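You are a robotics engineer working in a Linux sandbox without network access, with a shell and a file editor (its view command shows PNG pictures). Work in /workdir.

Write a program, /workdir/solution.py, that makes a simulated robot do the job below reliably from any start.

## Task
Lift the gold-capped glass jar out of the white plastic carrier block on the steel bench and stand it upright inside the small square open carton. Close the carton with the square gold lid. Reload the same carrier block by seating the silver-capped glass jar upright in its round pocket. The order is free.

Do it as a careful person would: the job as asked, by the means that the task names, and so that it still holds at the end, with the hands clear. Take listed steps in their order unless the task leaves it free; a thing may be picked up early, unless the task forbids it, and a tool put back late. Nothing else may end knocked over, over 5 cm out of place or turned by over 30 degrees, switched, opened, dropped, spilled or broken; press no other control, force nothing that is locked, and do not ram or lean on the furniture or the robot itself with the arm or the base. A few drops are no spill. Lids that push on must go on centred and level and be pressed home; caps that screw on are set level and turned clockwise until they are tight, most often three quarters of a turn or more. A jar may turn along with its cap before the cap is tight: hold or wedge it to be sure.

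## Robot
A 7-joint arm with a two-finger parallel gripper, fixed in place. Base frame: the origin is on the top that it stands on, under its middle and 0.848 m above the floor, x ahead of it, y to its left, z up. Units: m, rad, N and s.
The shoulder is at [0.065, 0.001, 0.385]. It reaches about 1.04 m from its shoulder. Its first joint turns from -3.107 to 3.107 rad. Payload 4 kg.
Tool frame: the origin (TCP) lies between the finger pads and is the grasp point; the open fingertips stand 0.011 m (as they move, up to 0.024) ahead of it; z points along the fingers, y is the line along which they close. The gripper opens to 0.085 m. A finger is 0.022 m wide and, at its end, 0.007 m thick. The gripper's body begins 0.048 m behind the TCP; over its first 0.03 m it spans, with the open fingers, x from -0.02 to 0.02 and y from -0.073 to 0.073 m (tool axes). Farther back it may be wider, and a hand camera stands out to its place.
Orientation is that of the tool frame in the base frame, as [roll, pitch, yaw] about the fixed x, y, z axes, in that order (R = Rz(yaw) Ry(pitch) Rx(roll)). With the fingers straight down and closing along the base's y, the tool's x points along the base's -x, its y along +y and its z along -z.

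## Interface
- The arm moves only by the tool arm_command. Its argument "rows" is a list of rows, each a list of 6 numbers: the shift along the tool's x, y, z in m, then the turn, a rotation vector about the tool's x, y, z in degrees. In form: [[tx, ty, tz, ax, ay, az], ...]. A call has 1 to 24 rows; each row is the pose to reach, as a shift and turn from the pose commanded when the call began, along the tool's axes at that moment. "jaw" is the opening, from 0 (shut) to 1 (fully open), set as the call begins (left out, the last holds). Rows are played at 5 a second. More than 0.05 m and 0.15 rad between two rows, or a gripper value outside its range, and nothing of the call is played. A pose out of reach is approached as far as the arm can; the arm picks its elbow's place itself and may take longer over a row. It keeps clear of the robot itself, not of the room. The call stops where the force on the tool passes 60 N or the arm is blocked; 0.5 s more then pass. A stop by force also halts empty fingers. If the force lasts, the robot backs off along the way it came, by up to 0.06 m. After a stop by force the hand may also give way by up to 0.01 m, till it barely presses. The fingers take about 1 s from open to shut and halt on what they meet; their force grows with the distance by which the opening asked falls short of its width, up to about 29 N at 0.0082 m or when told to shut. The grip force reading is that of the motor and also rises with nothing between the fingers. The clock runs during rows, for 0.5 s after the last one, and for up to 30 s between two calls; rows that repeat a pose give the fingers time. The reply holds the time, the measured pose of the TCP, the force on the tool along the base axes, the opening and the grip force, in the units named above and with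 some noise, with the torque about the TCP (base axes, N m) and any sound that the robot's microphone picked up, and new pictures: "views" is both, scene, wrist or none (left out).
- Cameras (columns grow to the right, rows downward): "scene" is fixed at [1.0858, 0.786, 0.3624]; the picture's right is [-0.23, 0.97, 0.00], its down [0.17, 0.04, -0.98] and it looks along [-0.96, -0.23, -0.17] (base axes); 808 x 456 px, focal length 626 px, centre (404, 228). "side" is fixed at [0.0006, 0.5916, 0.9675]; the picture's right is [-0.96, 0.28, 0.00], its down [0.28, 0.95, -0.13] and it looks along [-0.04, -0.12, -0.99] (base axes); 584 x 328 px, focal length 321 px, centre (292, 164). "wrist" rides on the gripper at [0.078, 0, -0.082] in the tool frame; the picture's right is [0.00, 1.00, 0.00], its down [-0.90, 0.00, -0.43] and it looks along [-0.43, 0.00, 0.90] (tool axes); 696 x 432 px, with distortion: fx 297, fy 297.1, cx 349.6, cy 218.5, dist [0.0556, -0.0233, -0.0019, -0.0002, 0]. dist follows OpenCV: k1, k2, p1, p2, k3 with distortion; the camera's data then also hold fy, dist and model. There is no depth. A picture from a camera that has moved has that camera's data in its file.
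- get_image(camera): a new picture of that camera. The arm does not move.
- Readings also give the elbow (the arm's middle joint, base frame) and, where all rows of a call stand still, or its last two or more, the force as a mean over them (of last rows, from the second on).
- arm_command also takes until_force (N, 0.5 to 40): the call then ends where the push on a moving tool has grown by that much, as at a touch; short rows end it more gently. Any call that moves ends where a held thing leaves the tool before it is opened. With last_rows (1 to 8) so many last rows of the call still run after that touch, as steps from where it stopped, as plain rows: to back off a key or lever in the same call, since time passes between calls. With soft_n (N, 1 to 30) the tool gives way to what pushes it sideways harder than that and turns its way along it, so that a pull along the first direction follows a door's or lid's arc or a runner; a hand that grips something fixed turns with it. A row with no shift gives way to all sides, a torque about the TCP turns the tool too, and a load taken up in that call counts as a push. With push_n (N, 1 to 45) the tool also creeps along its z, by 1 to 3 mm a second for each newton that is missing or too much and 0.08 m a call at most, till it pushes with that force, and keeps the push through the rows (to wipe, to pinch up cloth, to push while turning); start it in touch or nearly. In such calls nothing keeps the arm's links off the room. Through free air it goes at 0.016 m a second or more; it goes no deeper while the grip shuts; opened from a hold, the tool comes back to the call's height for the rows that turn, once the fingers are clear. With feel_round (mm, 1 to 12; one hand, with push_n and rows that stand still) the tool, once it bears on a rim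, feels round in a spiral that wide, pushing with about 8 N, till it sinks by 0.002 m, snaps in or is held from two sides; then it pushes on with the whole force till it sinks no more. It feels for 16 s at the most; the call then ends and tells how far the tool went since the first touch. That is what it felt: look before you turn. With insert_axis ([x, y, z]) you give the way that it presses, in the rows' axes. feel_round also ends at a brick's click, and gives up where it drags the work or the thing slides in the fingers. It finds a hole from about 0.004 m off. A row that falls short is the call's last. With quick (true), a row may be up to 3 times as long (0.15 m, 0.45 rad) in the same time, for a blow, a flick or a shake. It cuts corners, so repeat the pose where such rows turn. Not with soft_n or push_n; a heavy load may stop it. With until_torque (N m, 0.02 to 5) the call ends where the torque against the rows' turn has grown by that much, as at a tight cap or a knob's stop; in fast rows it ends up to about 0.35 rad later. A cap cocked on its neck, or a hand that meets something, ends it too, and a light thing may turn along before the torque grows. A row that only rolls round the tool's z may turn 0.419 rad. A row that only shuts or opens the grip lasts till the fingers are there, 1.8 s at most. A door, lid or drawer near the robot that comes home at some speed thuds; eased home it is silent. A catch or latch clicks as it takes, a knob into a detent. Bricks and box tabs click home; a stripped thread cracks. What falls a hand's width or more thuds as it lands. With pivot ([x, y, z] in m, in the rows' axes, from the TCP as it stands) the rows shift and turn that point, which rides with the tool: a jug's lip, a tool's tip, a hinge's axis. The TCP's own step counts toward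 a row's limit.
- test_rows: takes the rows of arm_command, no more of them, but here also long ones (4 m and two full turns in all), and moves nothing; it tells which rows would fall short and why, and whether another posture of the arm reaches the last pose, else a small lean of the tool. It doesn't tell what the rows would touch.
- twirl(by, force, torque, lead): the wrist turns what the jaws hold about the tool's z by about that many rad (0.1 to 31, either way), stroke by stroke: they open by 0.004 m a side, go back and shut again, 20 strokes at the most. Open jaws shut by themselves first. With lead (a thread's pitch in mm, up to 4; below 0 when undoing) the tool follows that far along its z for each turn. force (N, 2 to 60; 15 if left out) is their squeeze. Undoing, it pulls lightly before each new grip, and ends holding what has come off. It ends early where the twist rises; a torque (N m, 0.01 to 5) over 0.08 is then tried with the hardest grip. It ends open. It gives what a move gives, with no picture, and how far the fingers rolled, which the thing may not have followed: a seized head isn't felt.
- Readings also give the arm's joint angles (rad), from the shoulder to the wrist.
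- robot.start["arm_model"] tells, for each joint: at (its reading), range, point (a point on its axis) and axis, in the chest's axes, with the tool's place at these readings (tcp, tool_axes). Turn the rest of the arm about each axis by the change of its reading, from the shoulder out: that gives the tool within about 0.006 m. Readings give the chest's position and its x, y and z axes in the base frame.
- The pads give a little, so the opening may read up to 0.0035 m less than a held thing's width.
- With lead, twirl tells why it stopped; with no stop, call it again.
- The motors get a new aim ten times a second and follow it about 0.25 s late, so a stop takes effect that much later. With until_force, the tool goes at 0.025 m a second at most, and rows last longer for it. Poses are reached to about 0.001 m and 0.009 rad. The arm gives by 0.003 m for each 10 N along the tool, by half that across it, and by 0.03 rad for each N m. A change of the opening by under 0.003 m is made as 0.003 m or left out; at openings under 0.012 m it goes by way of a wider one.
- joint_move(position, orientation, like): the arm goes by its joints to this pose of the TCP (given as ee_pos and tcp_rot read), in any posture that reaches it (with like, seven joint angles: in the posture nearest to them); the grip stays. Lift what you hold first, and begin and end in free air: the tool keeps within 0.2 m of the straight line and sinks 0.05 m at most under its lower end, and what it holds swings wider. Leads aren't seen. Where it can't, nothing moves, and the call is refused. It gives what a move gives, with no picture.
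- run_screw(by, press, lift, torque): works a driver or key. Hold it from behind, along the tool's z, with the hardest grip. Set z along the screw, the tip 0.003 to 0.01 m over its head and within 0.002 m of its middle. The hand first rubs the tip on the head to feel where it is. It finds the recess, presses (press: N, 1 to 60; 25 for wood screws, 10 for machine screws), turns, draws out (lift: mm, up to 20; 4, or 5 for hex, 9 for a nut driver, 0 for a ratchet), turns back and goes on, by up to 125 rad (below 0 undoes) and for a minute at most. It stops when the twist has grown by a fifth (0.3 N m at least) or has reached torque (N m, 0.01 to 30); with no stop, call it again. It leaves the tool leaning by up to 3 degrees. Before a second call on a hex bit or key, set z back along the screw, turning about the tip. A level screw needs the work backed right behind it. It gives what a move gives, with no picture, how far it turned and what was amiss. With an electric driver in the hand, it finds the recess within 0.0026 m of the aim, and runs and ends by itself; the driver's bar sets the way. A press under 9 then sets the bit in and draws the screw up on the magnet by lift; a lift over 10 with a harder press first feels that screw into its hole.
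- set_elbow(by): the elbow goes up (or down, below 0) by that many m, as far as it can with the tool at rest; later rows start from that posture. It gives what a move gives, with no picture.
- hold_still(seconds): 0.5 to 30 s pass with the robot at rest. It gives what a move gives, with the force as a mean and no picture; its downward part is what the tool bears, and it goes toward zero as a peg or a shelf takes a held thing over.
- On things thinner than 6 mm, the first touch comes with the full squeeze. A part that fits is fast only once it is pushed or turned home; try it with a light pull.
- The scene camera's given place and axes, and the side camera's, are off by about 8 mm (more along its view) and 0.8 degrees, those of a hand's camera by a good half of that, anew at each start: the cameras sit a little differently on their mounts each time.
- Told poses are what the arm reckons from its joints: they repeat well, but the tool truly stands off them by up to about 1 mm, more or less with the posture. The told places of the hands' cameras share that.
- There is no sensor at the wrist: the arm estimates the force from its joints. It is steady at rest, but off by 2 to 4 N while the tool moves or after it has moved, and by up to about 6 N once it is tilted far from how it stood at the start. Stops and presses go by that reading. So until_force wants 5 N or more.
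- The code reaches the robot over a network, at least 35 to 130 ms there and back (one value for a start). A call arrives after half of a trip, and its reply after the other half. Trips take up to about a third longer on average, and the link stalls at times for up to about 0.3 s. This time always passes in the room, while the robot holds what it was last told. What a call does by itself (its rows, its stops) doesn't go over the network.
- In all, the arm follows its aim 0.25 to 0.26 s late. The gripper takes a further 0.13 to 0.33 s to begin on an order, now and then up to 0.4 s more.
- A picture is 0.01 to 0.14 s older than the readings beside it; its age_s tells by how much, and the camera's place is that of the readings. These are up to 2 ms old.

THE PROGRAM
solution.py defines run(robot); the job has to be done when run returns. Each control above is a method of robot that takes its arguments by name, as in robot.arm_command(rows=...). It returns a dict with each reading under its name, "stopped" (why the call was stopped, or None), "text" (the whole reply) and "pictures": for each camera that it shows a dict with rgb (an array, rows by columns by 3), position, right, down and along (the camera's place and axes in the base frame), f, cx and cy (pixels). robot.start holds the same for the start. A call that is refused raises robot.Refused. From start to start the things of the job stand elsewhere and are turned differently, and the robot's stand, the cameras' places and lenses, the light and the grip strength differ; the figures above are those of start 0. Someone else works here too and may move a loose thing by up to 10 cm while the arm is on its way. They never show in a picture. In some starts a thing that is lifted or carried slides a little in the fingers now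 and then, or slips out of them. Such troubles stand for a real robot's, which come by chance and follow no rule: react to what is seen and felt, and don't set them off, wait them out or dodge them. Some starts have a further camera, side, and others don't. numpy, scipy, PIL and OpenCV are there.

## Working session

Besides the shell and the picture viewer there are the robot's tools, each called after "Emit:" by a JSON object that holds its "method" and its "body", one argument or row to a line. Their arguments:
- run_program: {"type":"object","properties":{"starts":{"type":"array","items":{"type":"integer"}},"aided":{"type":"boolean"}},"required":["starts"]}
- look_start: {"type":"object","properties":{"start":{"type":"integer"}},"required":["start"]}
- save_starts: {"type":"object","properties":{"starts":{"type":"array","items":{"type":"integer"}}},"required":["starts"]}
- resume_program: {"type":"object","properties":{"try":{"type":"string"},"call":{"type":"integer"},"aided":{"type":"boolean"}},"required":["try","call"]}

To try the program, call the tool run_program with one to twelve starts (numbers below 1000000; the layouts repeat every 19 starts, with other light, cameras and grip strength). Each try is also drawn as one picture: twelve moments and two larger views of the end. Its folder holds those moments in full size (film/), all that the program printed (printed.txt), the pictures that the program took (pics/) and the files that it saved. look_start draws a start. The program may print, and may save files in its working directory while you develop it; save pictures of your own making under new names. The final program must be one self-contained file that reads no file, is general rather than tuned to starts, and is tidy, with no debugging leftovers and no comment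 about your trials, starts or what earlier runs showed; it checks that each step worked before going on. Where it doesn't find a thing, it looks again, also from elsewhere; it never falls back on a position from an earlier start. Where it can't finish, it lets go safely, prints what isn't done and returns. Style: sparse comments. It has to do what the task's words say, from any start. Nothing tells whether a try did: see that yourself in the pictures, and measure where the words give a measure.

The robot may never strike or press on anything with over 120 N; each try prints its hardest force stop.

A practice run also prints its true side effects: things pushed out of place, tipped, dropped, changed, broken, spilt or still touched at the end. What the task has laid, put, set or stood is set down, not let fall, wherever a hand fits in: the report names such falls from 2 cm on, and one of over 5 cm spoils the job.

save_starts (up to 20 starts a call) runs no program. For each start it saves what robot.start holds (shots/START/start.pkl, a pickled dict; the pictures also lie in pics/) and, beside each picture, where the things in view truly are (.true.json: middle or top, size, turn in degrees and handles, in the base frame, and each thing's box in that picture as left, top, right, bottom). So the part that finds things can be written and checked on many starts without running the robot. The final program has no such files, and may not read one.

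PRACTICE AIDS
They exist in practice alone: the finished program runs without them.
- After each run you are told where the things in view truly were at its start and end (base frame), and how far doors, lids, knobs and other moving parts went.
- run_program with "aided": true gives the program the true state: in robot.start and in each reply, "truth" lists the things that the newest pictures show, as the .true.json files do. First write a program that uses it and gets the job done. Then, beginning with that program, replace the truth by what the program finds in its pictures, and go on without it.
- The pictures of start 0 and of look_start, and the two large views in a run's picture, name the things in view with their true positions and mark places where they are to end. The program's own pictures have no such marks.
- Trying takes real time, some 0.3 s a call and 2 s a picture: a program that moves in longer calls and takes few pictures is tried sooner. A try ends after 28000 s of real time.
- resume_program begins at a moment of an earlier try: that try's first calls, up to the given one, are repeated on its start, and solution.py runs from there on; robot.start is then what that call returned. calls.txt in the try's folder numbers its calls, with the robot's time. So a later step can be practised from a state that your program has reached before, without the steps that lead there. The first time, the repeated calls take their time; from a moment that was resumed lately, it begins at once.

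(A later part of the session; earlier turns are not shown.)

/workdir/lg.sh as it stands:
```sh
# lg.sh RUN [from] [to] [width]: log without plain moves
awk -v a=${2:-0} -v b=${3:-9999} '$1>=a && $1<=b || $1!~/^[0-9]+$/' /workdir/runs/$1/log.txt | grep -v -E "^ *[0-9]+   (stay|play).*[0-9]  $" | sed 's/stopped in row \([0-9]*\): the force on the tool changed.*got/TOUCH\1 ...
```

View /workdir/start0/pics/000_side.png

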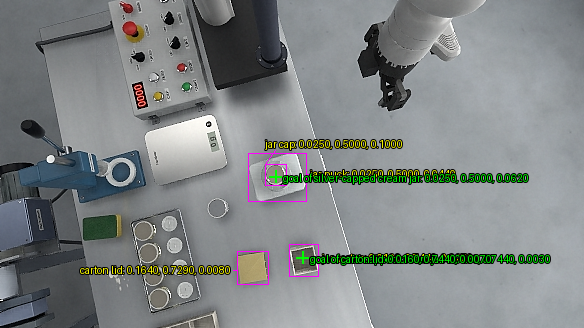

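Emit:
{"method": "run_program", "body": {
  "starts": [100,101,102,103,104,105,106,107,108,109,110,111]
}}

```text
start 100: the program ran to its end; ended at 170 s after 97 calls; force stops 0; side effects: none; picture: runs/015_start100/film.png
truly, at the start (base frame, m): gold-capped cream jar middle [0.025, 0.5, 0.083], turned -90.0 degrees; gift box top [-0.018, 0.762, 0.003], turned 155.0 degrees; carton lid middle [0.209, 0.721, 0.008], turned -112.0 degrees; jar carton middle [-0.018, 0.762, 0.027], turned 155.0 degrees; silver-capped cream jar middle [0.21, 0.54, 0.021], turned -90.0 degrees; puck top [0.025, 0.5, 0.062], turned -90.0 degrees; press lever middle [0.455, 0.322, 0.302], turned to -0.0 degrees (shut 0.0, open 90.0); jar cap middle [0.025, 0.5, 0.1], turned -90.0 degrees; jar cap middle [0.21, 0.54, 0.038], turned -90.0 degrees; press ram middle [0.46, 0.36, 0.185], slid to -0.0 (shut 0.0, open 0.056); check scale middle [0.265, 0.345, 0.009], turned -90.0 degrees; check scale tare button middle [0.179, 0.29, 0.019], slid to -0.0 (shut 0.0, open 0.002); jar puck middle [0.025, 0.5, 0.044], turned -90.0 degrees; outfeed start button middle [0.205, 0.18, 0.068], slid to -0.0 (shut 0.0, open 0.003); capper button middle [0.29, 0.185, 0.068], slid to -0.0 (shut 0.0, open 0.003); inner plug middle [0.364, 0.543, 0.007], turned -90.0 degrees
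truly, at the end (base frame, m): gift box top [-0.018, 0.763, 0.003], turned 155.0 degrees; carton lid middle [-0.018, 0.763, 0.05], turned -115.0 degrees; jar carton middle [-0.018, 0.763, 0.027], turned 155.0 degrees; puck top [0.025, 0.501, 0.062], turned -90.0 degrees; jar cap middle [0.025, 0.501, 0.1], turned -71.0 degrees; jar puck middle [0.025, 0.501, 0.044], turned -90.0 degrees; check scale tare button middle [0.179, 0.29, 0.019], slid to -0.0 (shut 0.0, open 0.002); packing drawer middle [0.052, 0.52, -0.11], slid to 0.0 (shut 0.0, open 0.34); check scale middle [0.265, 0.345, 0.009], turned -90.0 degrees; outfeed start button middle [0.205, 0.18, 0.068], slid to -0.0 (shut 0.0, open 0.003); jar cap middle [-0.019, 0.764, 0.042], turned -90.0 degrees; capper button middle [0.29, 0.185, 0.068], slid to -0.0 (shut 0.0, open 0.003); outfeed stop button middle [0.205, 0.12, 0.068], slid to -0.0 (shut 0.0, open 0.003); inner plug middle [0.364, 0.543, 0.007], turned -90.0 degrees; inner plug middle [0.364, 0.607, 0.007], turned -90.0 degrees; counter reset button middle [0.29, 0.125, 0.068], slid to -0.0 (shut 0.0, open 0.003)
truly, parts that move: press lever turns from 0 (shut) to 90 (open) degrees: -0 at the start, -0 to -0 on the way, -0 at the end; press ram slides from 0 (shut) to 56 (open) mm: -0 at the start, -0 to -0 on the way, -0 at the end; check scale tare button slides from 0 (shut) to 2 (open) mm: -0 at the start, -0 to -0 on the way, -0 at the end; outfeed start button slides from 0 (shut) to 3 (open) mm: -0 at the start, -0 to -0 on the way, -0 at the end; capper button slides from 0 (shut) to 3 (open) mm: -0 at the start, -0 to -0 on the way, -0 at the end; packing drawer slides from 0 (shut) to 340 (open) mm: 0 at the start, 0 to 0 on the way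, 0 at the end; outfeed stop button slides from 0 (shut) to 3 (open) mm: -0 at the start, -0 to -0 on the way, -0 at the end; seals drawer slides from 0 (shut) to 340 (open) mm: 0 at the start, 0 to 0 on the way, 0 at the end

start 101: the program ran to its end; ended at 179 s after 104 calls; force stops 0; side effects: none; picture: runs/015_start101/film.png
truly, at the start (base frame, m): gold-capped cream jar middle [0.025, 0.5, 0.083], turned -90.0 degrees; gift box top [0.07, 0.79, 0.003], turned -176.0 degrees; carton lid middle [0.23, 0.881, 0.008], turned -133.0 degrees; jar carton middle [0.07, 0.79, 0.027], turned -176.0 degrees; silver-capped cream jar middle [0.21, 0.54, 0.021], turned -90.0 degrees; puck top [0.025, 0.5, 0.062], turned -90.0 degrees; jar cap middle [0.025, 0.5, 0.1], turned -90.0 degrees; jar puck middle [0.025, 0.5, 0.044], turned -90.0 degrees; jar cap middle [0.21, 0.54, 0.038], turned -90.0 degrees; check scale tare button middle [0.179, 0.29, 0.019], slid to -0.0 (shut 0.0, open 0.002); press lever middle [0.455, 0.322, 0.302], turned to -0.0 degrees (shut 0.0, open 90.0); outfeed start button middle [0.205, 0.18, 0.068], slid to -0.0 (shut 0.0, open 0.003); check scale middle [0.265, 0.345, 0.009], turned -90.0 degrees; press ram middle [0.46, 0.36, 0.185], slid to -0.0 (shut 0.0, open 0.056); capper button middle [0.29, 0.185, 0.068], slid to -0.0 (shut 0.0, open 0.003); outfeed stop button middle [0.205, 0.12, 0.068], slid to -0.0 (shut 0.0, open 0.003)
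truly, at the end (base frame, m): gift box top [0.07, 0.79, 0.003], turned -176.0 degrees; carton lid middle [0.07, 0.79, 0.05], turned -86.0 degrees; jar carton middle [0.07, 0.79, 0.027], turned -176.0 degrees; puck top [0.025, 0.501, 0.062], turned -90.0 degrees; jar cap middle [0.025, 0.501, 0.1], turned -70.0 degrees; jar puck middle [0.025, 0.501, 0.044], turned -90.0 degrees; check scale tare button middle [0.179, 0.29, 0.019], slid to -0.0 (shut 0.0, open 0.002); check scale middle [0.265, 0.345, 0.009], turned -90.0 degrees; outfeed start button middle [0.205, 0.18, 0.068], slid to -0.0 (shut 0.0, open 0.003); jar cap middle [0.07, 0.791, 0.042], turned -97.0 degrees; capper button middle [0.29, 0.185, 0.068], slid to -0.0 (shut 0.0, open 0.003); outfeed stop button middle [0.205, 0.12, 0.068], slid to -0.0 (shut 0.0, open 0.003); inner plug middle [0.364, 0.543, 0.007], turned -90.0 degrees; inner plug middle [0.364, 0.607, 0.007], turned -90.0 degrees; counter reset button middle [0.29, 0.125, 0.068], slid to -0.0 (shut 0.0, open 0.003); press ram middle [0.46, 0.36, 0.185], slid to -0.0 (shut 0.0, open 0.056)
truly, parts that move: check scale tare button slides from 0 (shut) to 2 (open) mm: -0 at the start, -0 to -0 on the way, -0 at the end; press lever turns from 0 (shut) to 90 (open) degrees: -0 at the start, -0 to -0 on the way, -0 at the end; outfeed start button slides from 0 (shut) to 3 (open) mm: -0 at the start, -0 to -0 on the way, -0 at the end; press ram slides from 0 (shut) to 56 (open) mm: -0 at the start, -0 to -0 on the way, -0 at the end; capper button slides from 0 (shut) to 3 (open) mm: -0 at the start, -0 to -0 on the way, -0 at the end; outfeed stop button slides from 0 (shut) to 3 (open) mm: -0 at the start, -0 to -0 on the way, -0 at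 the end; counter reset button slides from 0 (shut) to 3 (open) mm: -0 at the start, -0 to -0 on the way, -0 at the end

start 102: the program ran to its end; ended at 67 s after 27 calls; force stops 0; side effects: none; picture: runs/015_start102/film.png
truly, at the start (base frame, m): gold-capped cream jar middle [0.025, 0.45, 0.083], turned -90.0 degrees; gift box top [0.041, 0.582, 0.003], turned -74.0 degrees; carton lid middle [0.147, 0.715, 0.008], turned 57.0 degrees; jar carton middle [0.041, 0.582, 0.027], turned -74.0 degrees; silver-capped cream jar middle [0.21, 0.49, 0.021], turned -90.0 degrees; puck top [0.025, 0.45, 0.062], turned -90.0 degrees; jar cap middle [0.025, 0.45, 0.1], turned -90.0 degrees; jar puck middle [0.025, 0.45, 0.044], turned -90.0 degrees
truly, at the end (base frame, m): gold-capped cream jar middle [0.024, 0.45, 0.083], turned -94.0 degrees; gift box top [0.041, 0.582, 0.003], turned -74.0 degrees; carton lid middle [0.147, 0.715, 0.008], turned 57.0 degrees; jar carton middle [0.041, 0.582, 0.027], turned -74.0 degrees; silver-capped cream jar middle [0.21, 0.49, 0.021], turned -90.0 degrees; puck top [0.024, 0.45, 0.062], turned -90.0 degrees; jar cap middle [0.024, 0.45, 0.1], turned -94.0 degrees; jar puck middle [0.024, 0.45, 0.044], turned -90.0 degrees; jar cap middle [0.21, 0.49, 0.038], turned -90.0 degrees; check scale tare button middle [0.179, 0.24, 0.019], slid to -0.0 (shut 0.0, open 0.002); check scale middle [0.265, 0.295, 0.009], turned -90.0 degrees; inner plug middle [0.364, 0.493, 0.007], turned -90.0 degrees; outfeed start button middle [0.205, 0.13, 0.068], slid to -0.0 (shut 0.0, open 0.003); inner plug middle [0.364, 0.557, 0.007], turned -90.0 degrees; inner plug middle [0.364, 0.622, 0.007], turned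 -90.0 degrees; capper button middle [0.29, 0.135, 0.068], slid to -0.0 (shut 0.0, open 0.003)
truly, parts that move: press lever turns from 0 (shut) to 90 (open) degrees: -0 at the start, -0 to -0 on the way, -0 at the end; press ram slides from 0 (shut) to 56 (open) mm: -0 at the start, -0 to -0 on the way, -0 at the end; check scale tare button slides from 0 (shut) to 2 (open) mm: -0 at the start, -0 to -0 on the way, -0 at the end; outfeed start button slides from 0 (shut) to 3 (open) mm: -0 at the start, -0 to -0 on the way, -0 at the end; capper button slides from 0 (shut) to 3 (open) mm: -0 at the start, -0 to -0 on the way, -0 at the end; outfeed stop button slides from 0 (shut) to 3 (open) mm: -0 at the start, -0 to -0 on the way, -0 at the end
Not done: it slipped out of the fingers

start 103: the program ran to its end; ended at 114 s after 55 calls; force stops 0; side effects: none; picture: runs/015_start103/film.png
truly, at the start (base frame, m): gold-capped cream jar middle [0.025, 0.55, 0.083], turned -90.0 degrees; gift box top [0.04, 0.872, 0.003], turned 63.0 degrees; carton lid middle [0.19, 0.883, 0.008], turned 22.0 degrees; jar carton middle [0.04, 0.872, 0.027], turned 63.0 degrees; silver-capped cream jar middle [0.21, 0.59, 0.021], turned -90.0 degrees; puck top [0.025, 0.55, 0.062], turned -90.0 degrees; jar cap middle [0.025, 0.55, 0.1], turned -90.0 degrees; jar puck middle [0.025, 0.55, 0.044], turned -90.0 degrees; jar cap middle [0.21, 0.59, 0.038], turned -90.0 degrees; check scale tare button middle [0.179, 0.34, 0.019], slid to -0.0 (shut 0.0, open 0.002); outfeed start button middle [0.205, 0.23, 0.068], slid to -0.0 (shut 0.0, open 0.003); check scale middle [0.265, 0.395, 0.009], turned -90.0 degrees; press lever middle [0.455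, 0.372, 0.302], turned to -0.0 degrees (shut 0.0, open 90.0); outfeed stop button middle [0.205, 0.17, 0.068], slid to -0.0 (shut 0.0, open 0.003); capper button middle [0.29, 0.235, 0.068], slid to -0.0 (shut 0.0, open 0.003)
truly, at the end (base frame, m): gift box top [0.04, 0.872, 0.003], turned 63.0 degrees; carton lid middle [0.19, 0.884, 0.008], turned 22.0 degrees; jar carton middle [0.04, 0.872, 0.027], turned 63.0 degrees; silver-capped cream jar middle [0.21, 0.59, 0.021], turned -90.0 degrees; puck top [0.025, 0.55, 0.062], turned -90.0 degrees; jar cap middle [0.039, 0.872, 0.042], turned -93.0 degrees; jar puck middle [0.025, 0.55, 0.044], turned -90.0 degrees; packing drawer middle [0.052, 0.57, -0.11], slid to 0.0 (shut 0.0, open 0.34); jar cap middle [0.21, 0.59, 0.038], turned -90.0 degrees; inner plug middle [0.364, 0.786, 0.007], turned -90.0 degrees; inner plug middle [0.364, 0.722, 0.007], turned -90.0 degrees; inner plug middle [0.364, 0.657, 0.007], turned -90.0 degrees; inner plug middle [0.364, 0.593, 0.007], turned -90.0 degrees; closure tray middle [0.4, 0.69, 0.006], turned -90.0 degrees
truly, parts that move: check scale tare button slides from 0 (shut) to 2 (open) mm: -0 at the start, -0 to -0 on the way, -0 at the end; outfeed start button slides from 0 (shut) to 3 (open) mm: -0 at the start, -0 to -0 on the way, -0 at the end; press lever turns from 0 (shut) to 90 (open) degrees: -0 at the start, -0 to -0 on the way, -0 at the end; outfeed stop button slides from 0 (shut) to 3 (open) mm: -0 at the start, -0 to -0 on the way, -0 at the end; capper button slides from 0 (shut) to 3 (open) mm: -0 at the start, -0 to -0 on the way, -0 at the end; press ram slides from 0 (shut) to 56 (open) mm: -0 at the start, -0 to -0 on the way, -0 at the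 end; packing drawer slides from 0 (shut) to 340 (open) mm: 0 at the start, 0 to 0 on the way, 0 at the end
Not done: the lid no longer sits in the fingers

start 104: the program ran to its end; ended at 112 s after 55 calls; force stops 0; side effects: none; picture: runs/015_start104/film.png
truly, at the start (base frame, m): gold-capped cream jar middle [0.025, 0.5, 0.083], turned -90.0 degrees; gift box top [0.059, 0.755, 0.003], turned -139.0 degrees; carton lid middle [0.198, 0.747, 0.008], turned 145.0 degrees; jar carton middle [0.059, 0.755, 0.027], turned -139.0 degrees; silver-capped cream jar middle [0.21, 0.54, 0.021], turned -90.0 degrees; puck top [0.025, 0.5, 0.062], turned -90.0 degrees; press lever middle [0.455, 0.322, 0.302], turned to -0.0 degrees (shut 0.0, open 90.0); press ram middle [0.46, 0.36, 0.185], slid to -0.0 (shut 0.0, open 0.056); capper button middle [0.29, 0.185, 0.068], slid to -0.0 (shut 0.0, open 0.003); outfeed start button middle [0.205, 0.18, 0.068], slid to -0.0 (shut 0.0, open 0.003); check scale middle [0.265, 0.345, 0.009], turned -90.0 degrees; check scale tare button middle [0.179, 0.29, 0.019], slid to -0.0 (shut 0.0, open 0.002); counter reset button middle [0.29, 0.125, 0.068], slid to -0.0 (shut 0.0, open 0.003); outfeed stop button middle [0.205, 0.12, 0.068], slid to -0.0 (shut 0.0, open 0.003); jar cap middle [0.21, 0.54, 0.038], turned -90.0 degrees; outfeed speed dial middle [0.315, 0.055, 0.072], turned to 60.0 degrees (shut 0.0, open 120.0)
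truly, at the end (base frame, m): gift box top [0.059, 0.755, 0.003], turned -139.0 degrees; carton lid middle [0.198, 0.747, 0.008], turned 146.0 degrees; jar carton middle [0.059, 0.755, 0.027], turned -139.0 degrees; silver-capped cream jar middle [0.21, 0.54, 0.021], turned -90.0 degrees; puck top [0.025, 0.5, 0.062], turned -90.0 degrees; jar cap middle [0.058, 0.755, 0.042], turned -95.0 degrees; jar cap middle [0.21, 0.54, 0.038], turned -90.0 degrees; jar puck middle [0.025, 0.5, 0.044], turned -90.0 degrees; inner plug middle [0.364, 0.672, 0.007], turned -90.0 degrees; inner plug middle [0.364, 0.736, 0.007], turned -90.0 degrees; packing drawer middle [0.052, 0.52, -0.11], slid to 0.0 (shut 0.0, open 0.34); inner plug middle [0.364, 0.607, 0.007], turned -90.0 degrees; inner plug middle [0.364, 0.543, 0.007], turned -90.0 degrees; closure tray middle [0.4, 0.64, 0.006], turned -90.0 degrees; jar cap middle [0.435, 0.672, 0.015], turned -90.0 degrees; jar cap middle [0.435, 0.736, 0.015], turned -90.0 degrees
truly, parts that move: press lever turns from 0 (shut) to 90 (open) degrees: -0 at the start, -0 to -0 on the way, -0 at the end; press ram slides from 0 (shut) to 56 (open) mm: -0 at the start, -0 to -0 on the way, -0 at the end; capper button slides from 0 (shut) to 3 (open) mm: -0 at the start, -0 to -0 on the way, -0 at the end; outfeed start button slides from 0 (shut) to 3 (open) mm: -0 at the start, -0 to -0 on the way, -0 at the end; check scale tare button slides from 0 (shut) to 2 (open) mm: -0 at the start, -0 to -0 on the way, -0 at the end; counter reset button slides from 0 (shut) to 3 (open) mm: -0 at the start, -0 to -0 on the way, -0 at the end; outfeed stop button slides from 0 (shut) to 3 (open) mm: -0 at the start, -0 to -0 on the way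, -0 at the end; outfeed speed dial turns from 0 (shut) to 120 (open) degrees: 60 at the start, 60 to 60 on the way, 60 at the end
Not done: the lid no longer sits in the fingers

start 105: the program ran to its end; ended at 67 s after 27 calls; force stops 0; side effects: none; picture: runs/015_start105/film.png
truly, at the start (base frame, m): gift box top [-0.008, 0.623, 0.003], turned -79.0 degrees; carton lid middle [0.21, 0.643, 0.008], turned -173.0 degrees; jar carton middle [-0.008, 0.623, 0.027], turned -79.0 degrees; silver-capped cream jar middle [0.21, 0.54, 0.021], turned -90.0 degrees; puck top [0.025, 0.5, 0.062], turned -90.0 degrees; press lever middle [0.455, 0.322, 0.302], turned to -0.0 degrees (shut 0.0, open 90.0); press ram middle [0.46, 0.36, 0.185], slid to -0.0 (shut 0.0, open 0.056); jar cap middle [0.21, 0.54, 0.038], turned -90.0 degrees; jar cap middle [0.025, 0.5, 0.1], turned -90.0 degrees; check scale middle [0.265, 0.345, 0.009], turned -90.0 degrees; inner plug middle [0.364, 0.543, 0.007], turned -90.0 degrees; check scale tare button middle [0.179, 0.29, 0.019], slid to -0.0 (shut 0.0, open 0.002); jar cap middle [0.435, 0.543, 0.015], turned -90.0 degrees; inner plug middle [0.364, 0.607, 0.007], turned -90.0 degrees; capper button middle [0.29, 0.185, 0.068], slid to -0.0 (shut 0.0, open 0.003); outfeed start button middle [0.205, 0.18, 0.068], slid to -0.0 (shut 0.0, open 0.003)
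truly, at the end (base frame, m): gold-capped cream jar middle [0.023, 0.5, 0.089], turned -93.0 degrees; gift box top [-0.008, 0.623, 0.003], turned -79.0 degrees; carton lid middle [0.21, 0.643, 0.008], turned -173.0 degrees; jar carton middle [-0.008, 0.623, 0.027], turned -79.0 degrees; silver-capped cream jar middle [0.21, 0.54, 0.021], turned -90.0 degrees; puck top [0.025, 0.5, 0.062], turned -90.0 degrees; jar cap middle [0.019, 0.501, 0.106], turned -93.0 degrees; jar puck middle [0.025, 0.5, 0.044], turned -90.0 degrees; jar cap middle [0.21, 0.54, 0.038], turned -90.0 degrees; check scale tare button middle [0.179, 0.29, 0.019], slid to -0.0 (shut 0.0, open 0.002); check scale middle [0.265, 0.345, 0.009], turned -90.0 degrees; inner plug middle [0.364, 0.543, 0.007], turned -90.0 degrees; outfeed start button middle [0.205, 0.18, 0.068], slid to -0.0 (shut 0.0, open 0.003); inner plug middle [0.364, 0.607, 0.007], turned -90.0 degrees; inner plug middle [0.364, 0.672, 0.007], turned -90.0 degrees; capper button middle [0.29, 0.185, 0.068], slid to -0.0 (shut 0.0, open 0.003)
truly, parts that move: press lever turns from 0 (shut) to 90 (open) degrees: -0 at the start, -0 to -0 on the way, -0 at the end; press ram slides from 0 (shut) to 56 (open) mm: -0 at the start, -0 to -0 on the way, -0 at the end; check scale tare button slides from 0 (shut) to 2 (open) mm: -0 at the start, -0 to -0 on the way, -0 at the end; capper button slides from 0 (shut) to 3 (open) mm: -0 at the start, -0 to -0 on the way, -0 at the end; outfeed start button slides from 0 (shut) to 3 (open) mm: -0 at the start, -0 to -0 on the way, -0 at the end; outfeed stop button slides from 0 (shut) to 3 (open) mm: -0 at the start, -0 to -0 on the way, -0 at the end
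Not done: it slipped out of the fingers

start 106: the program ran to its end; ended at 171 s after 99 calls; force stops 0; side effects: none; picture: runs/015_start106/film.png
truly, at the start (base frame, m): gold-capped cream jar middle [0.025, 0.5, 0.083], turned -90.0 degrees; gift box top [0.09, 0.765, 0.003], turned 16.0 degrees; carton lid middle [0.249, 0.698, 0.008], turned 18.0 degrees; jar carton middle [0.09, 0.765, 0.027], turned 16.0 degrees; silver-capped cream jar middle [0.21, 0.54, 0.021], turned -90.0 degrees; puck top [0.025, 0.5, 0.062], turned -90.0 degrees; jar cap middle [0.025, 0.5, 0.1], turned -90.0 degrees; jar cap middle [0.21, 0.54, 0.038], turned -90.0 degrees; press lever middle [0.455, 0.322, 0.302], turned to -0.0 degrees (shut 0.0, open 90.0); jar puck middle [0.025, 0.5, 0.044], turned -90.0 degrees; check scale tare button middle [0.179, 0.29, 0.019], slid to -0.0 (shut 0.0, open 0.002); press ram middle [0.46, 0.36, 0.185], slid to -0.0 (shut 0.0, open 0.056); check scale middle [0.265, 0.345, 0.009], turned -90.0 degrees; outfeed start button middle [0.205, 0.18, 0.068], slid to -0.0 (shut 0.0, open 0.003); capper button middle [0.29, 0.185, 0.068], slid to -0.0 (shut 0.0, open 0.003)
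truly, at the end (base frame, m): gift box top [0.09, 0.765, 0.003], turned 16.0 degrees; carton lid middle [0.089, 0.765, 0.05], turned 16.0 degrees; jar carton middle [0.09, 0.765, 0.027], turned 16.0 degrees; silver-capped cream jar middle [0.026, 0.501, 0.083], turned -71.0 degrees; puck top [0.026, 0.501, 0.062], turned -90.0 degrees; jar cap middle [0.026, 0.501, 0.1], turned -71.0 degrees; jar puck middle [0.026, 0.501, 0.044], turned -90.0 degrees; check scale tare button middle [0.179, 0.29, 0.019], slid to -0.0 (shut 0.0, open 0.002); packing drawer middle [0.052, 0.52, -0.11], slid to 0.0 (shut 0.0, open 0.34); check scale middle [0.265, 0.345, 0.009], turned -90.0 degrees; outfeed start button middle [0.205, 0.18, 0.068], slid to -0.0 (shut 0.0, open 0.003); jar cap middle [0.089, 0.767, 0.042], turned -98.0 degrees; capper button middle [0.29, 0.185, 0.068], slid to -0.0 (shut 0.0, open 0.003); outfeed stop button middle [0.205, 0.12, 0.068], slid to -0.0 (shut 0.0, open 0.003); inner plug middle [0.364, 0.543, 0.007], turned -90.0 degrees; inner plug middle [0.364, 0.607, 0.007], turned -90.0 degrees
truly, parts that move: press lever turns from 0 (shut) to 90 (open) degrees: -0 at the start, -0 to -0 on the way, -0 at the end; check scale tare button slides from 0 (shut) to 2 (open) mm: -0 at the start, -0 to -0 on the way, -0 at the end; press ram slides from 0 (shut) to 56 (open) mm: -0 at the start, -0 to -0 on the way, -0 at the end; outfeed start button slides from 0 (shut) to 3 (open) mm: -0 at the start, -0 to -0 on the way, -0 at the end; capper button slides from 0 (shut) to 3 (open) mm: -0 at the start, -0 to -0 on the way, -0 at the end; packing drawer slides from 0 (shut) to 340 (open) mm: 0 at the start, 0 to 0 on the way, 0 at the end; outfeed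 stop button slides from 0 (shut) to 3 (open) mm: -0 at the start, -0 to -0 on the way, -0 at the end

start 107: the program ran to its end; ended at 107 s after 55 calls; force stops 0; side effects: none; picture: runs/015_start107/film.png
truly, at the start (base frame, m): gold-capped cream jar middle [0.025, 0.55, 0.083], turned -90.0 degrees; gift box top [0.089, 0.817, 0.003], turned -70.0 degrees; carton lid middle [0.233, 0.762, 0.008], turned 136.0 degrees; jar carton middle [0.089, 0.817, 0.027], turned -70.0 degrees; silver-capped cream jar middle [0.21, 0.59, 0.021], turned -90.0 degrees; puck top [0.025, 0.55, 0.062], turned -90.0 degrees; jar cap middle [0.025, 0.55, 0.1], turned -90.0 degrees; jar puck middle [0.025, 0.55, 0.044], turned -90.0 degrees; check scale tare button middle [0.179, 0.34, 0.019], slid to -0.0 (shut 0.0, open 0.002); jar cap middle [0.21, 0.59, 0.038], turned -90.0 degrees
truly, at the end (base frame, m): gold-capped cream jar middle [0.084, 0.818, 0.024], turned -97.0 degrees; gift box top [0.087, 0.818, 0.003], turned -70.0 degrees; carton lid middle [0.234, 0.762, 0.008], turned 137.0 degrees; jar carton middle [0.087, 0.818, 0.027], turned -70.0 degrees; silver-capped cream jar middle [0.21, 0.59, 0.021], turned -90.0 degrees; puck top [0.025, 0.55, 0.062], turned -90.0 degrees; jar cap middle [0.084, 0.818, 0.042], turned -97.0 degrees; jar cap middle [0.21, 0.59, 0.038], turned -90.0 degrees; jar puck middle [0.025, 0.55, 0.044], turned -90.0 degrees; inner plug middle [0.364, 0.722, 0.007], turned -90.0 degrees; inner plug middle [0.364, 0.657, 0.007], turned -90.0 degrees; inner plug middle [0.364, 0.786, 0.007], turned -90.0 degrees; inner plug middle [0.364, 0.593, 0.007], turned -90.0 degrees; closure tray middle [0.4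, 0.69, 0.006], turned -90.0 degrees; packing tray middle [0.4, 0.935, 0.015], turned 0.0 degrees; check scale middle [0.265, 0.395, 0.009], turned -90.0 degrees
truly, parts that move: check scale tare button slides from 0 (shut) to 2 (open) mm: -0 at the start, -0 to -0 on the way, -0 at the end; press lever turns from 0 (shut) to 90 (open) degrees: -0 at the start, -0 to -0 on the way, -0 at the end; press ram slides from 0 (shut) to 56 (open) mm: -0 at the start, -0 to -0 on the way, -0 at the end; outfeed start button slides from 0 (shut) to 3 (open) mm: -0 at the start, -0 to -0 on the way, -0 at the end; capper button slides from 0 (shut) to 3 (open) mm: -0 at the start, -0 to -0 on the way, -0 at the end; outfeed stop button slides from 0 (shut) to 3 (open) mm: -0 at the start, -0 to -0 on the way, -0 at the end
Not done: the lid no longer sits in the fingers

start 108: the program ran to its end; ended at 173 s after 98 calls; force stops 0; side effects: none; picture: runs/015_start108/film.png
truly, at the start (base frame, m): gold-capped cream jar middle [0.025, 0.5, 0.083], turned -90.0 degrees; gift box top [0.032, 0.687, 0.003], turned -20.0 degrees; carton lid middle [0.247, 0.687, 0.008], turned -1.0 degrees; jar carton middle [0.032, 0.687, 0.027], turned -20.0 degrees; silver-capped cream jar middle [0.21, 0.54, 0.021], turned -90.0 degrees; puck top [0.025, 0.5, 0.062], turned -90.0 degrees; jar cap middle [0.025, 0.5, 0.1], turned -90.0 degrees; jar cap middle [0.21, 0.54, 0.038], turned -90.0 degrees; jar puck middle [0.025, 0.5, 0.044], turned -90.0 degrees; check scale tare button middle [0.179, 0.29, 0.019], slid to -0.0 (shut 0.0, open 0.002); check scale middle [0.265, 0.345, 0.009], turned -90.0 degrees; press lever middle [0.455, 0.322,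 0.302], turned to -0.0 degrees (shut 0.0, open 90.0); press ram middle [0.46, 0.36, 0.185], slid to -0.0 (shut 0.0, open 0.056); outfeed start button middle [0.205, 0.18, 0.068], slid to -0.0 (shut 0.0, open 0.003); capper button middle [0.29, 0.185, 0.068], slid to -0.0 (shut 0.0, open 0.003); inner plug middle [0.364, 0.543, 0.007], turned -90.0 degrees
truly, at the end (base frame, m): gift box top [0.032, 0.688, 0.003], turned -20.0 degrees; carton lid middle [0.032, 0.688, 0.05], turned -20.0 degrees; jar carton middle [0.032, 0.688, 0.027], turned -20.0 degrees; puck top [0.027, 0.499, 0.062], turned -90.0 degrees; jar cap middle [0.027, 0.5, 0.1], turned -70.0 degrees; jar puck middle [0.027, 0.499, 0.044], turned -90.0 degrees; check scale tare button middle [0.179, 0.29, 0.019], slid to -0.0 (shut 0.0, open 0.002); jar cap middle [0.032, 0.689, 0.042], turned -93.0 degrees; check scale middle [0.265, 0.345, 0.009], turned -90.0 degrees; packing drawer middle [0.052, 0.52, -0.11], slid to 0.0 (shut 0.0, open 0.34); outfeed start button middle [0.205, 0.18, 0.068], slid to -0.0 (shut 0.0, open 0.003); capper button middle [0.29, 0.185, 0.068], slid to -0.0 (shut 0.0, open 0.003); outfeed stop button middle [0.205, 0.12, 0.068], slid to -0.0 (shut 0.0, open 0.003); inner plug middle [0.364, 0.543, 0.007], turned -90.0 degrees; inner plug middle [0.364, 0.607, 0.007], turned -90.0 degrees; counter reset button middle [0.29, 0.125, 0.068], slid to -0.0 (shut 0.0, open 0.003)
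truly, parts that move: check scale tare button slides from 0 (shut) to 2 (open) mm: -0 at the start, -0 to -0 on the way, -0 at the end; press lever turns from 0 (shut) to 90 (open) degrees: -0 at the start, -0 to -0 on the way, -0 at the end; press ram slides from 0 (shut) to 56 (open) mm: -0 at the start, -0 to -0 on the way, -0 at the end; outfeed start button slides from 0 (shut) to 3 (open) mm: -0 at the start, -0 to -0 on the way, -0 at the end; capper button slides from 0 (shut) to 3 (open) mm: -0 at the start, -0 to -0 on the way, -0 at the end; packing drawer slides from 0 (shut) to 340 (open) mm: 0 at the start, 0 to 0 on the way, 0 at the end; outfeed stop button slides from 0 (shut) to 3 (open) mm: -0 at the start, -0 to -0 on the way, -0 at the end; counter reset button slides from 0 (shut) to 3 (open) mm: -0 at the start, -0 to -0 on the way, -0 at the end

start 109: the program ran to its end; ended at 177 s after 99 calls; force stops 0; side effects: none; picture: runs/015_start109/film.png
truly, at the start (base frame, m): gold-capped cream jar middle [0.025, 0.5, 0.083], turned -90.0 degrees; gift box top [0.101, 0.82, 0.003], turned 83.0 degrees; carton lid middle [0.139, 0.692, 0.008], turned -150.0 degrees; jar carton middle [0.101, 0.82, 0.027], turned 83.0 degrees; silver-capped cream jar middle [0.21, 0.54, 0.021], turned -90.0 degrees; puck top [0.025, 0.5, 0.062], turned -90.0 degrees; jar cap middle [0.025, 0.5, 0.1], turned -90.0 degrees; jar puck middle [0.025, 0.5, 0.044], turned -90.0 degrees; jar cap middle [0.21, 0.54, 0.038], turned -90.0 degrees
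truly, at the end (base frame, m): gift box top [0.101, 0.82, 0.003], turned 83.0 degrees; carton lid middle [0.101, 0.82, 0.05], turned 172.0 degrees; jar carton middle [0.101, 0.82, 0.027], turned 83.0 degrees; silver-capped cream jar middle [0.024, 0.5, 0.083], turned -71.0 degrees; puck top [0.024, 0.5, 0.062], turned -90.0 degrees; jar cap middle [0.024, 0.5, 0.1], turned -71.0 degrees; jar puck middle [0.024, 0.5, 0.044], turned -90.0 degrees; check scale tare button middle [0.179, 0.29, 0.019], slid to -0.0 (shut 0.0, open 0.002); check scale middle [0.265, 0.345, 0.009], turned -90.0 degrees; outfeed start button middle [0.205, 0.18, 0.068], slid to -0.0 (shut 0.0, open 0.003); outfeed stop button middle [0.205, 0.12, 0.068], slid to -0.0 (shut 0.0, open 0.003); capper button middle [0.29, 0.185, 0.068], slid to -0.0 (shut 0.0, open 0.003); inner plug middle [0.364, 0.543, 0.007], turned -90.0 degrees; jar cap middle [0.099, 0.822, 0.042], turned -97.0 degrees; inner plug middle [0.364, 0.607, 0.007], turned -90.0 degrees; counter reset button middle [0.29, 0.125, 0.068], slid to -0.0 (shut 0.0, open 0.003)
truly, parts that move: press lever turns from 0 (shut) to 90 (open) degrees: -0 at the start, -0 to -0 on the way, -0 at the end; press ram slides from 0 (shut) to 56 (open) mm: -0 at the start, -0 to -0 on the way, -0 at the end; check scale tare button slides from 0 (shut) to 2 (open) mm: -0 at the start, -0 to -0 on the way, -0 at the end; outfeed start button slides from 0 (shut) to 3 (open) mm: -0 at the start, -0 to -0 on the way, -0 at the end; capper button slides from 0 (shut) to 3 (open) mm: -0 at the start, -0 to -0 on the way, -0 at the end; outfeed stop button slides from 0 (shut) to 3 (open) mm: -0 at the start, -0 to -0 on the way, -0 at the end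; counter reset button slides from 0 (shut) to 3 (open) mm: -0 at the start, -0 to -0 on the way, -0 at the end

start 110: the program ran to its end; ended at 13 s after 7 calls; force stops 0; side effects: none; picture: runs/015_start110/film.png
truly, at the start (base frame, m): gift box top [0.012, 0.788, 0.003], turned 77.0 degrees; carton lid middle [0.197, 0.865, 0.008], turned 152.0 degrees; jar carton middle [0.012, 0.788, 0.027], turned 77.0 degrees; silver-capped cream jar middle [0.21, 0.49, 0.021], turned -90.0 degrees; puck top [0.025, 0.45, 0.062], turned -90.0 degrees; jar cap middle [0.025, 0.45, 0.1], turned -90.0 degrees; jar puck middle [0.025, 0.45, 0.044], turned -90.0 degrees
truly, at the end (base frame, m): gold-capped cream jar middle [0.025, 0.45, 0.083], turned -90.0 degrees; gift box top [0.012, 0.788, 0.003], turned 77.0 degrees; carton lid middle [0.197, 0.865, 0.008], turned 152.0 degrees; jar carton middle [0.012, 0.788, 0.027], turned 77.0 degrees; silver-capped cream jar middle [0.21, 0.49, 0.021], turned -90.0 degrees; puck top [0.025, 0.45, 0.062], turned -90.0 degrees; jar cap middle [0.025, 0.45, 0.1], turned -90.0 degrees; jar cap middle [0.21, 0.49, 0.038], turned -90.0 degrees
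Not done: the arm did not get there

start 111: the program ran to its end; ended at 170 s after 97 calls; force stops 0; side effects: none; picture: runs/015_start111/film.png
truly, at the start (base frame, m): gold-capped cream jar middle [0.025, 0.45, 0.083], turned -90.0 degrees; gift box top [0.003, 0.77, 0.003], turned -63.0 degrees; carton lid middle [0.145, 0.763, 0.008], turned -163.0 degrees; jar carton middle [0.003, 0.77, 0.027], turned -63.0 degrees; silver-capped cream jar middle [0.21, 0.49, 0.021], turned -90.0 degrees; puck top [0.025, 0.45, 0.062], turned -90.0 degrees; jar cap middle [0.025, 0.45, 0.1], turned -90.0 degrees; jar puck middle [0.025, 0.45, 0.044], turned -90.0 degrees
truly, at the end (base frame, m): gift box top [0.003, 0.77, 0.003], turned -63.0 degrees; carton lid middle [0.002, 0.771, 0.05], turned -153.0 degrees; jar carton middle [0.003, 0.77, 0.027], turned -63.0 degrees; silver-capped cream jar middle [0.025, 0.45, 0.083], turned -68.0 degrees; puck top [0.025, 0.45, 0.062], turned -90.0 degrees; jar cap middle [0.025, 0.45, 0.1], turned -68.0 degrees; jar puck middle [0.025, 0.45, 0.044], turned -90.0 degrees; check scale tare button middle [0.179, 0.24, 0.019], slid to -0.0 (shut 0.0, open 0.002); check scale middle [0.265, 0.295, 0.009], turned -90.0 degrees; outfeed start button middle [0.205, 0.13, 0.068], slid to -0.0 (shut 0.0, open 0.003); capper button middle [0.29, 0.135, 0.068], slid to -0.0 (shut 0.0, open 0.003); outfeed stop button middle [0.205, 0.07, 0.068], slid to -0.0 (shut 0.0, open 0.003); inner plug middle [0.364, 0.493, 0.007], turned -90.0 degrees; jar cap middle [0.003, 0.771, 0.042], turned -92.0 degrees; counter reset button middle [0.29, 0.075, 0.068], slid to -0.0 (shut 0.0, open 0.003); gripper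 lift switch middle [0.205, -0.005, 0.072], turned to 0.0 degrees (shut 0.0, open 90.0)
truly, parts that move: press ram slides from 0 (shut) to 56 (open) mm: -0 at the start, -0 to -0 on the way, -0 at the end; check scale tare button slides from 0 (shut) to 2 (open) mm: -0 at the start, -0 to -0 on the way, -0 at the end; outfeed start button slides from 0 (shut) to 3 (open) mm: -0 at the start, -0 to -0 on the way, -0 at the end; capper button slides from 0 (shut) to 3 (open) mm: -0 at the start, -0 to -0 on the way, -0 at the end; outfeed stop button slides from 0 (shut) to 3 (open) mm: -0 at the start, -0 to -0 on the way, -0 at the end; counter reset button slides from 0 (shut) to 3 (open) mm: -0 at the start, -0 to -0 on the way, -0 at the end; gripper lift switch turns from 0 (shut) to 90 (open) degrees: 0 at the start, 0 to 0 on the way, 0 at the end
```

```bash
cd /workdir; for s in 102 105; do echo == $s; awk '$1>=20' runs/015_start$s/log.txt | cut -c1-200; done; for s in 103 104 107; do echo == $s; sh lg.sh 015_start$s 48 | cut -c1-150; done; echo == 110; cut -c1-200 runs/015_start110/log.txt; grep -h held runs/015_start*/log.txt | grep lid | awk '{printf "%s ", $4}'
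```

```text
== 102
 20   stay {'views': 'wrist'} [-1.5, -1.1, 1.6] 0.0851 0.1  
 20 spot gold-capped jar 0.012 [([0.0237, 0.449], 0.9, 1.0, -1.1)]
 21   play [0.0237 0.4488 0.1349] [95.  0.] [-0.0022  0.1922 -0.    ] [-1.0, -0.3, 1.0] 0.0851 0.1  
 22   stay {} [-1.1, -0.4, 1.0] 0.0851 0.1  
 23   play [0.0237 0.4488 0.1189] [95.  0.] [-0.4022  0.3922 -0.5   ] [-1.4, 0.0, 0.5] 0.0851 0.0  
 24   stay {'views': 'wrist'} [-1.5, 0.0, 0.5] 0.0851 0.1  
 24 spot gold-capped jar 0.012 [([0.0236, 0.4492], 0.93, 1.0, -0.7)]
 25   stay {'jaw': 0.6117647058823529} [1.0, -1.1, 1.4] 0.0557 5.9  
 26   stay {'views': 'wrist'} [1.4, -0.9, 1.2] 0.0557 5.4  
 26 spot gold-capped jar 0.012 [([0.0232, 0.4487], 0.95, 0.73, -0.7)]
 26 held gold-capped jar 0.95 [ 0.2688 -0.0595 -0.3013] 0.3
 27   play [0.0237 0.4488 0.1589] [95. -0.] [-0.5022  0.2922 -2.3   ] [-1.1, -1.1, -0.3] 0.0529 0.0 stopped in row 5: the held thing left the tool; the commanded pose is now the measured one 
== 105
 20   stay {'views': 'wrist'} [1.0, -0.2, 1.8] 0.0853 0.1  
 20 spot gold-capped jar 0.012 [([0.0258, 0.4994], 0.87, 1.0, -0.6)]
 21   play [0.0258 0.4992 0.1349] [94.  0.] [-0.374  -0.3495 -0.3   ] [1.4, -0.2, 1.6] 0.0853 0.0  
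 22   stay {} [1.4, -0.2, 1.7] 0.0853 0.0  
 23   play [0.0258 0.4992 0.1189] [94.  0.] [ 0.126  -0.2495  0.1   ] [0.9, 0.2, 2.1] 0.0853 0.0  
 24   stay {'views': 'wrist'} [0.8, 0.3, 1.8] 0.0853 0.0  
 24 spot gold-capped jar 0.012 [([0.0258, 0.4992], 0.91, 1.0, 0.3)]
 25   stay {'jaw': 0.6117647058823529} [0.9, 0.2, 2.0] 0.0556 20.7  
 26   stay {'views': 'wrist'} [0.9, 0.3, 2.1] 0.0556 19.9  
 26 spot gold-capped jar 0.012 [([0.026, 0.4993], 0.94, 0.71, 0.3)]
 26 held gold-capped jar 0.94 [-0.3491  0.0115  0.4251] 0.2
 27   play [0.0258 0.4992 0.1589] [94. -0.] [ 0.326  -0.0495  0.3   ] [0.2, 0.1, -0.6] 0.0491 0.0 stopped in row 5: the held thing left the tool; the commanded pose is now the measured one 
== 103
 49 spot lid 0.012 [([0.1896, 0.8841], 0.98, 0.89, 0.7)]
 52   stay {'views': 'wrist'} [-0.6, 2.2, -5.2] 0.0756 0.1 stopped in row 2: the held thing left the tool; the commanded pose is now the measured one 
 52 spot lid 0.012 [([0.1911, 0.8856], 0.92, 0.73, 0.5)]
 52 held lid 0.92 [0.1254 0.0063 0.4392] -0.1
 55 held lid 0.18 [ 3.7522 -0.0091 -4.0306] -16.1
== 104
 49 spot lid 0.012 [([0.198, 0.744], 0.98, 0.86, 0.5)]
 52   stay {'views': 'wrist'} [3.8, 1.3, 0.7] 0.0792 0.0 stopped in row 2: the held thing left the tool; the commanded pose is now the measured one 
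 52 spot lid 0.012 [([0.2, 0.7431], 0.88, 0.8, 0.3)]
 52 held lid 0.88 [-0.0872 -0.1482 -0.6099] -1.3
 55 held lid 0.08 [ -6.4706  -0.0337 -10.0827] 8.2
== 107
 49 spot lid 0.012 [([0.232, 0.7601], 0.98, 0.88, 0.4)]
 52   stay {'views': 'wrist'} [-0.7, -1.0, -0.7] 0.0849 0.0 stopped in row 2: the held thing left the tool; the commanded pose is now the measured one
 52 spot lid 0.012 [([0.2322, 0.7608], 0.89, 0.84, 0.2)]
 52 held lid 0.92 [-0.0765  0.0552 -0.0127] -0.4
 55 held lid 0.05 [-7.2164  0.0073  5.7983] 8.1
== 110
  1   play [-0.2381  0.3448  0.3559] [180.  -0.] [ 0.  -0.1  0. ] [0.0, 0.0, 0.0] 0.0851 0.0  
  2   play [0.0191 0.4931 0.47  ] [71. 28.] [ 0.2261 -0.3771  0.    ] [1.0, -1.1, -0.8] 0.0851 0.1  
  3   stay {'views': 'wrist'} [1.1, -1.2, -0.8] 0.0851 0.1  
  4   play [0.2179 0.5315 0.47  ] [101.  28.] [-107.3831  -20.8818    0.7   ] [1.3, -2.1, -2.8] 0.0851 0.1  
  5   play [0.2179 0.5315 0.47  ] [101.  28.] [-107.8831  -20.9818    0.4   ] [1.3, -2.1, -2.7] 0.0851 0.0  
  6   play [0.2179 0.5315 0.47  ] [101.  28.] [-107.8831  -20.9818    0.4   ] [1.3, -2.0, -2.6] 0.0851 0.0  
  7   play [0.2179 0.5315 0.47  ] [101.  28.] [-107.8831  -20.9818    0.4   ] [1.2, -1.9, -2.6] 0.0851 0.2  
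0.98 0.98 0.98 0.98 0.98 0.97 0.98 0.98 0.92 0.18 0.88 0.08 0.98 0.97 0.97 0.98 0.98 0.92 0.05 0.97 0.98 0.98 0.98 0.98 0.98 0.98 0.98 0.98 0.95 0.97 0.96 
```

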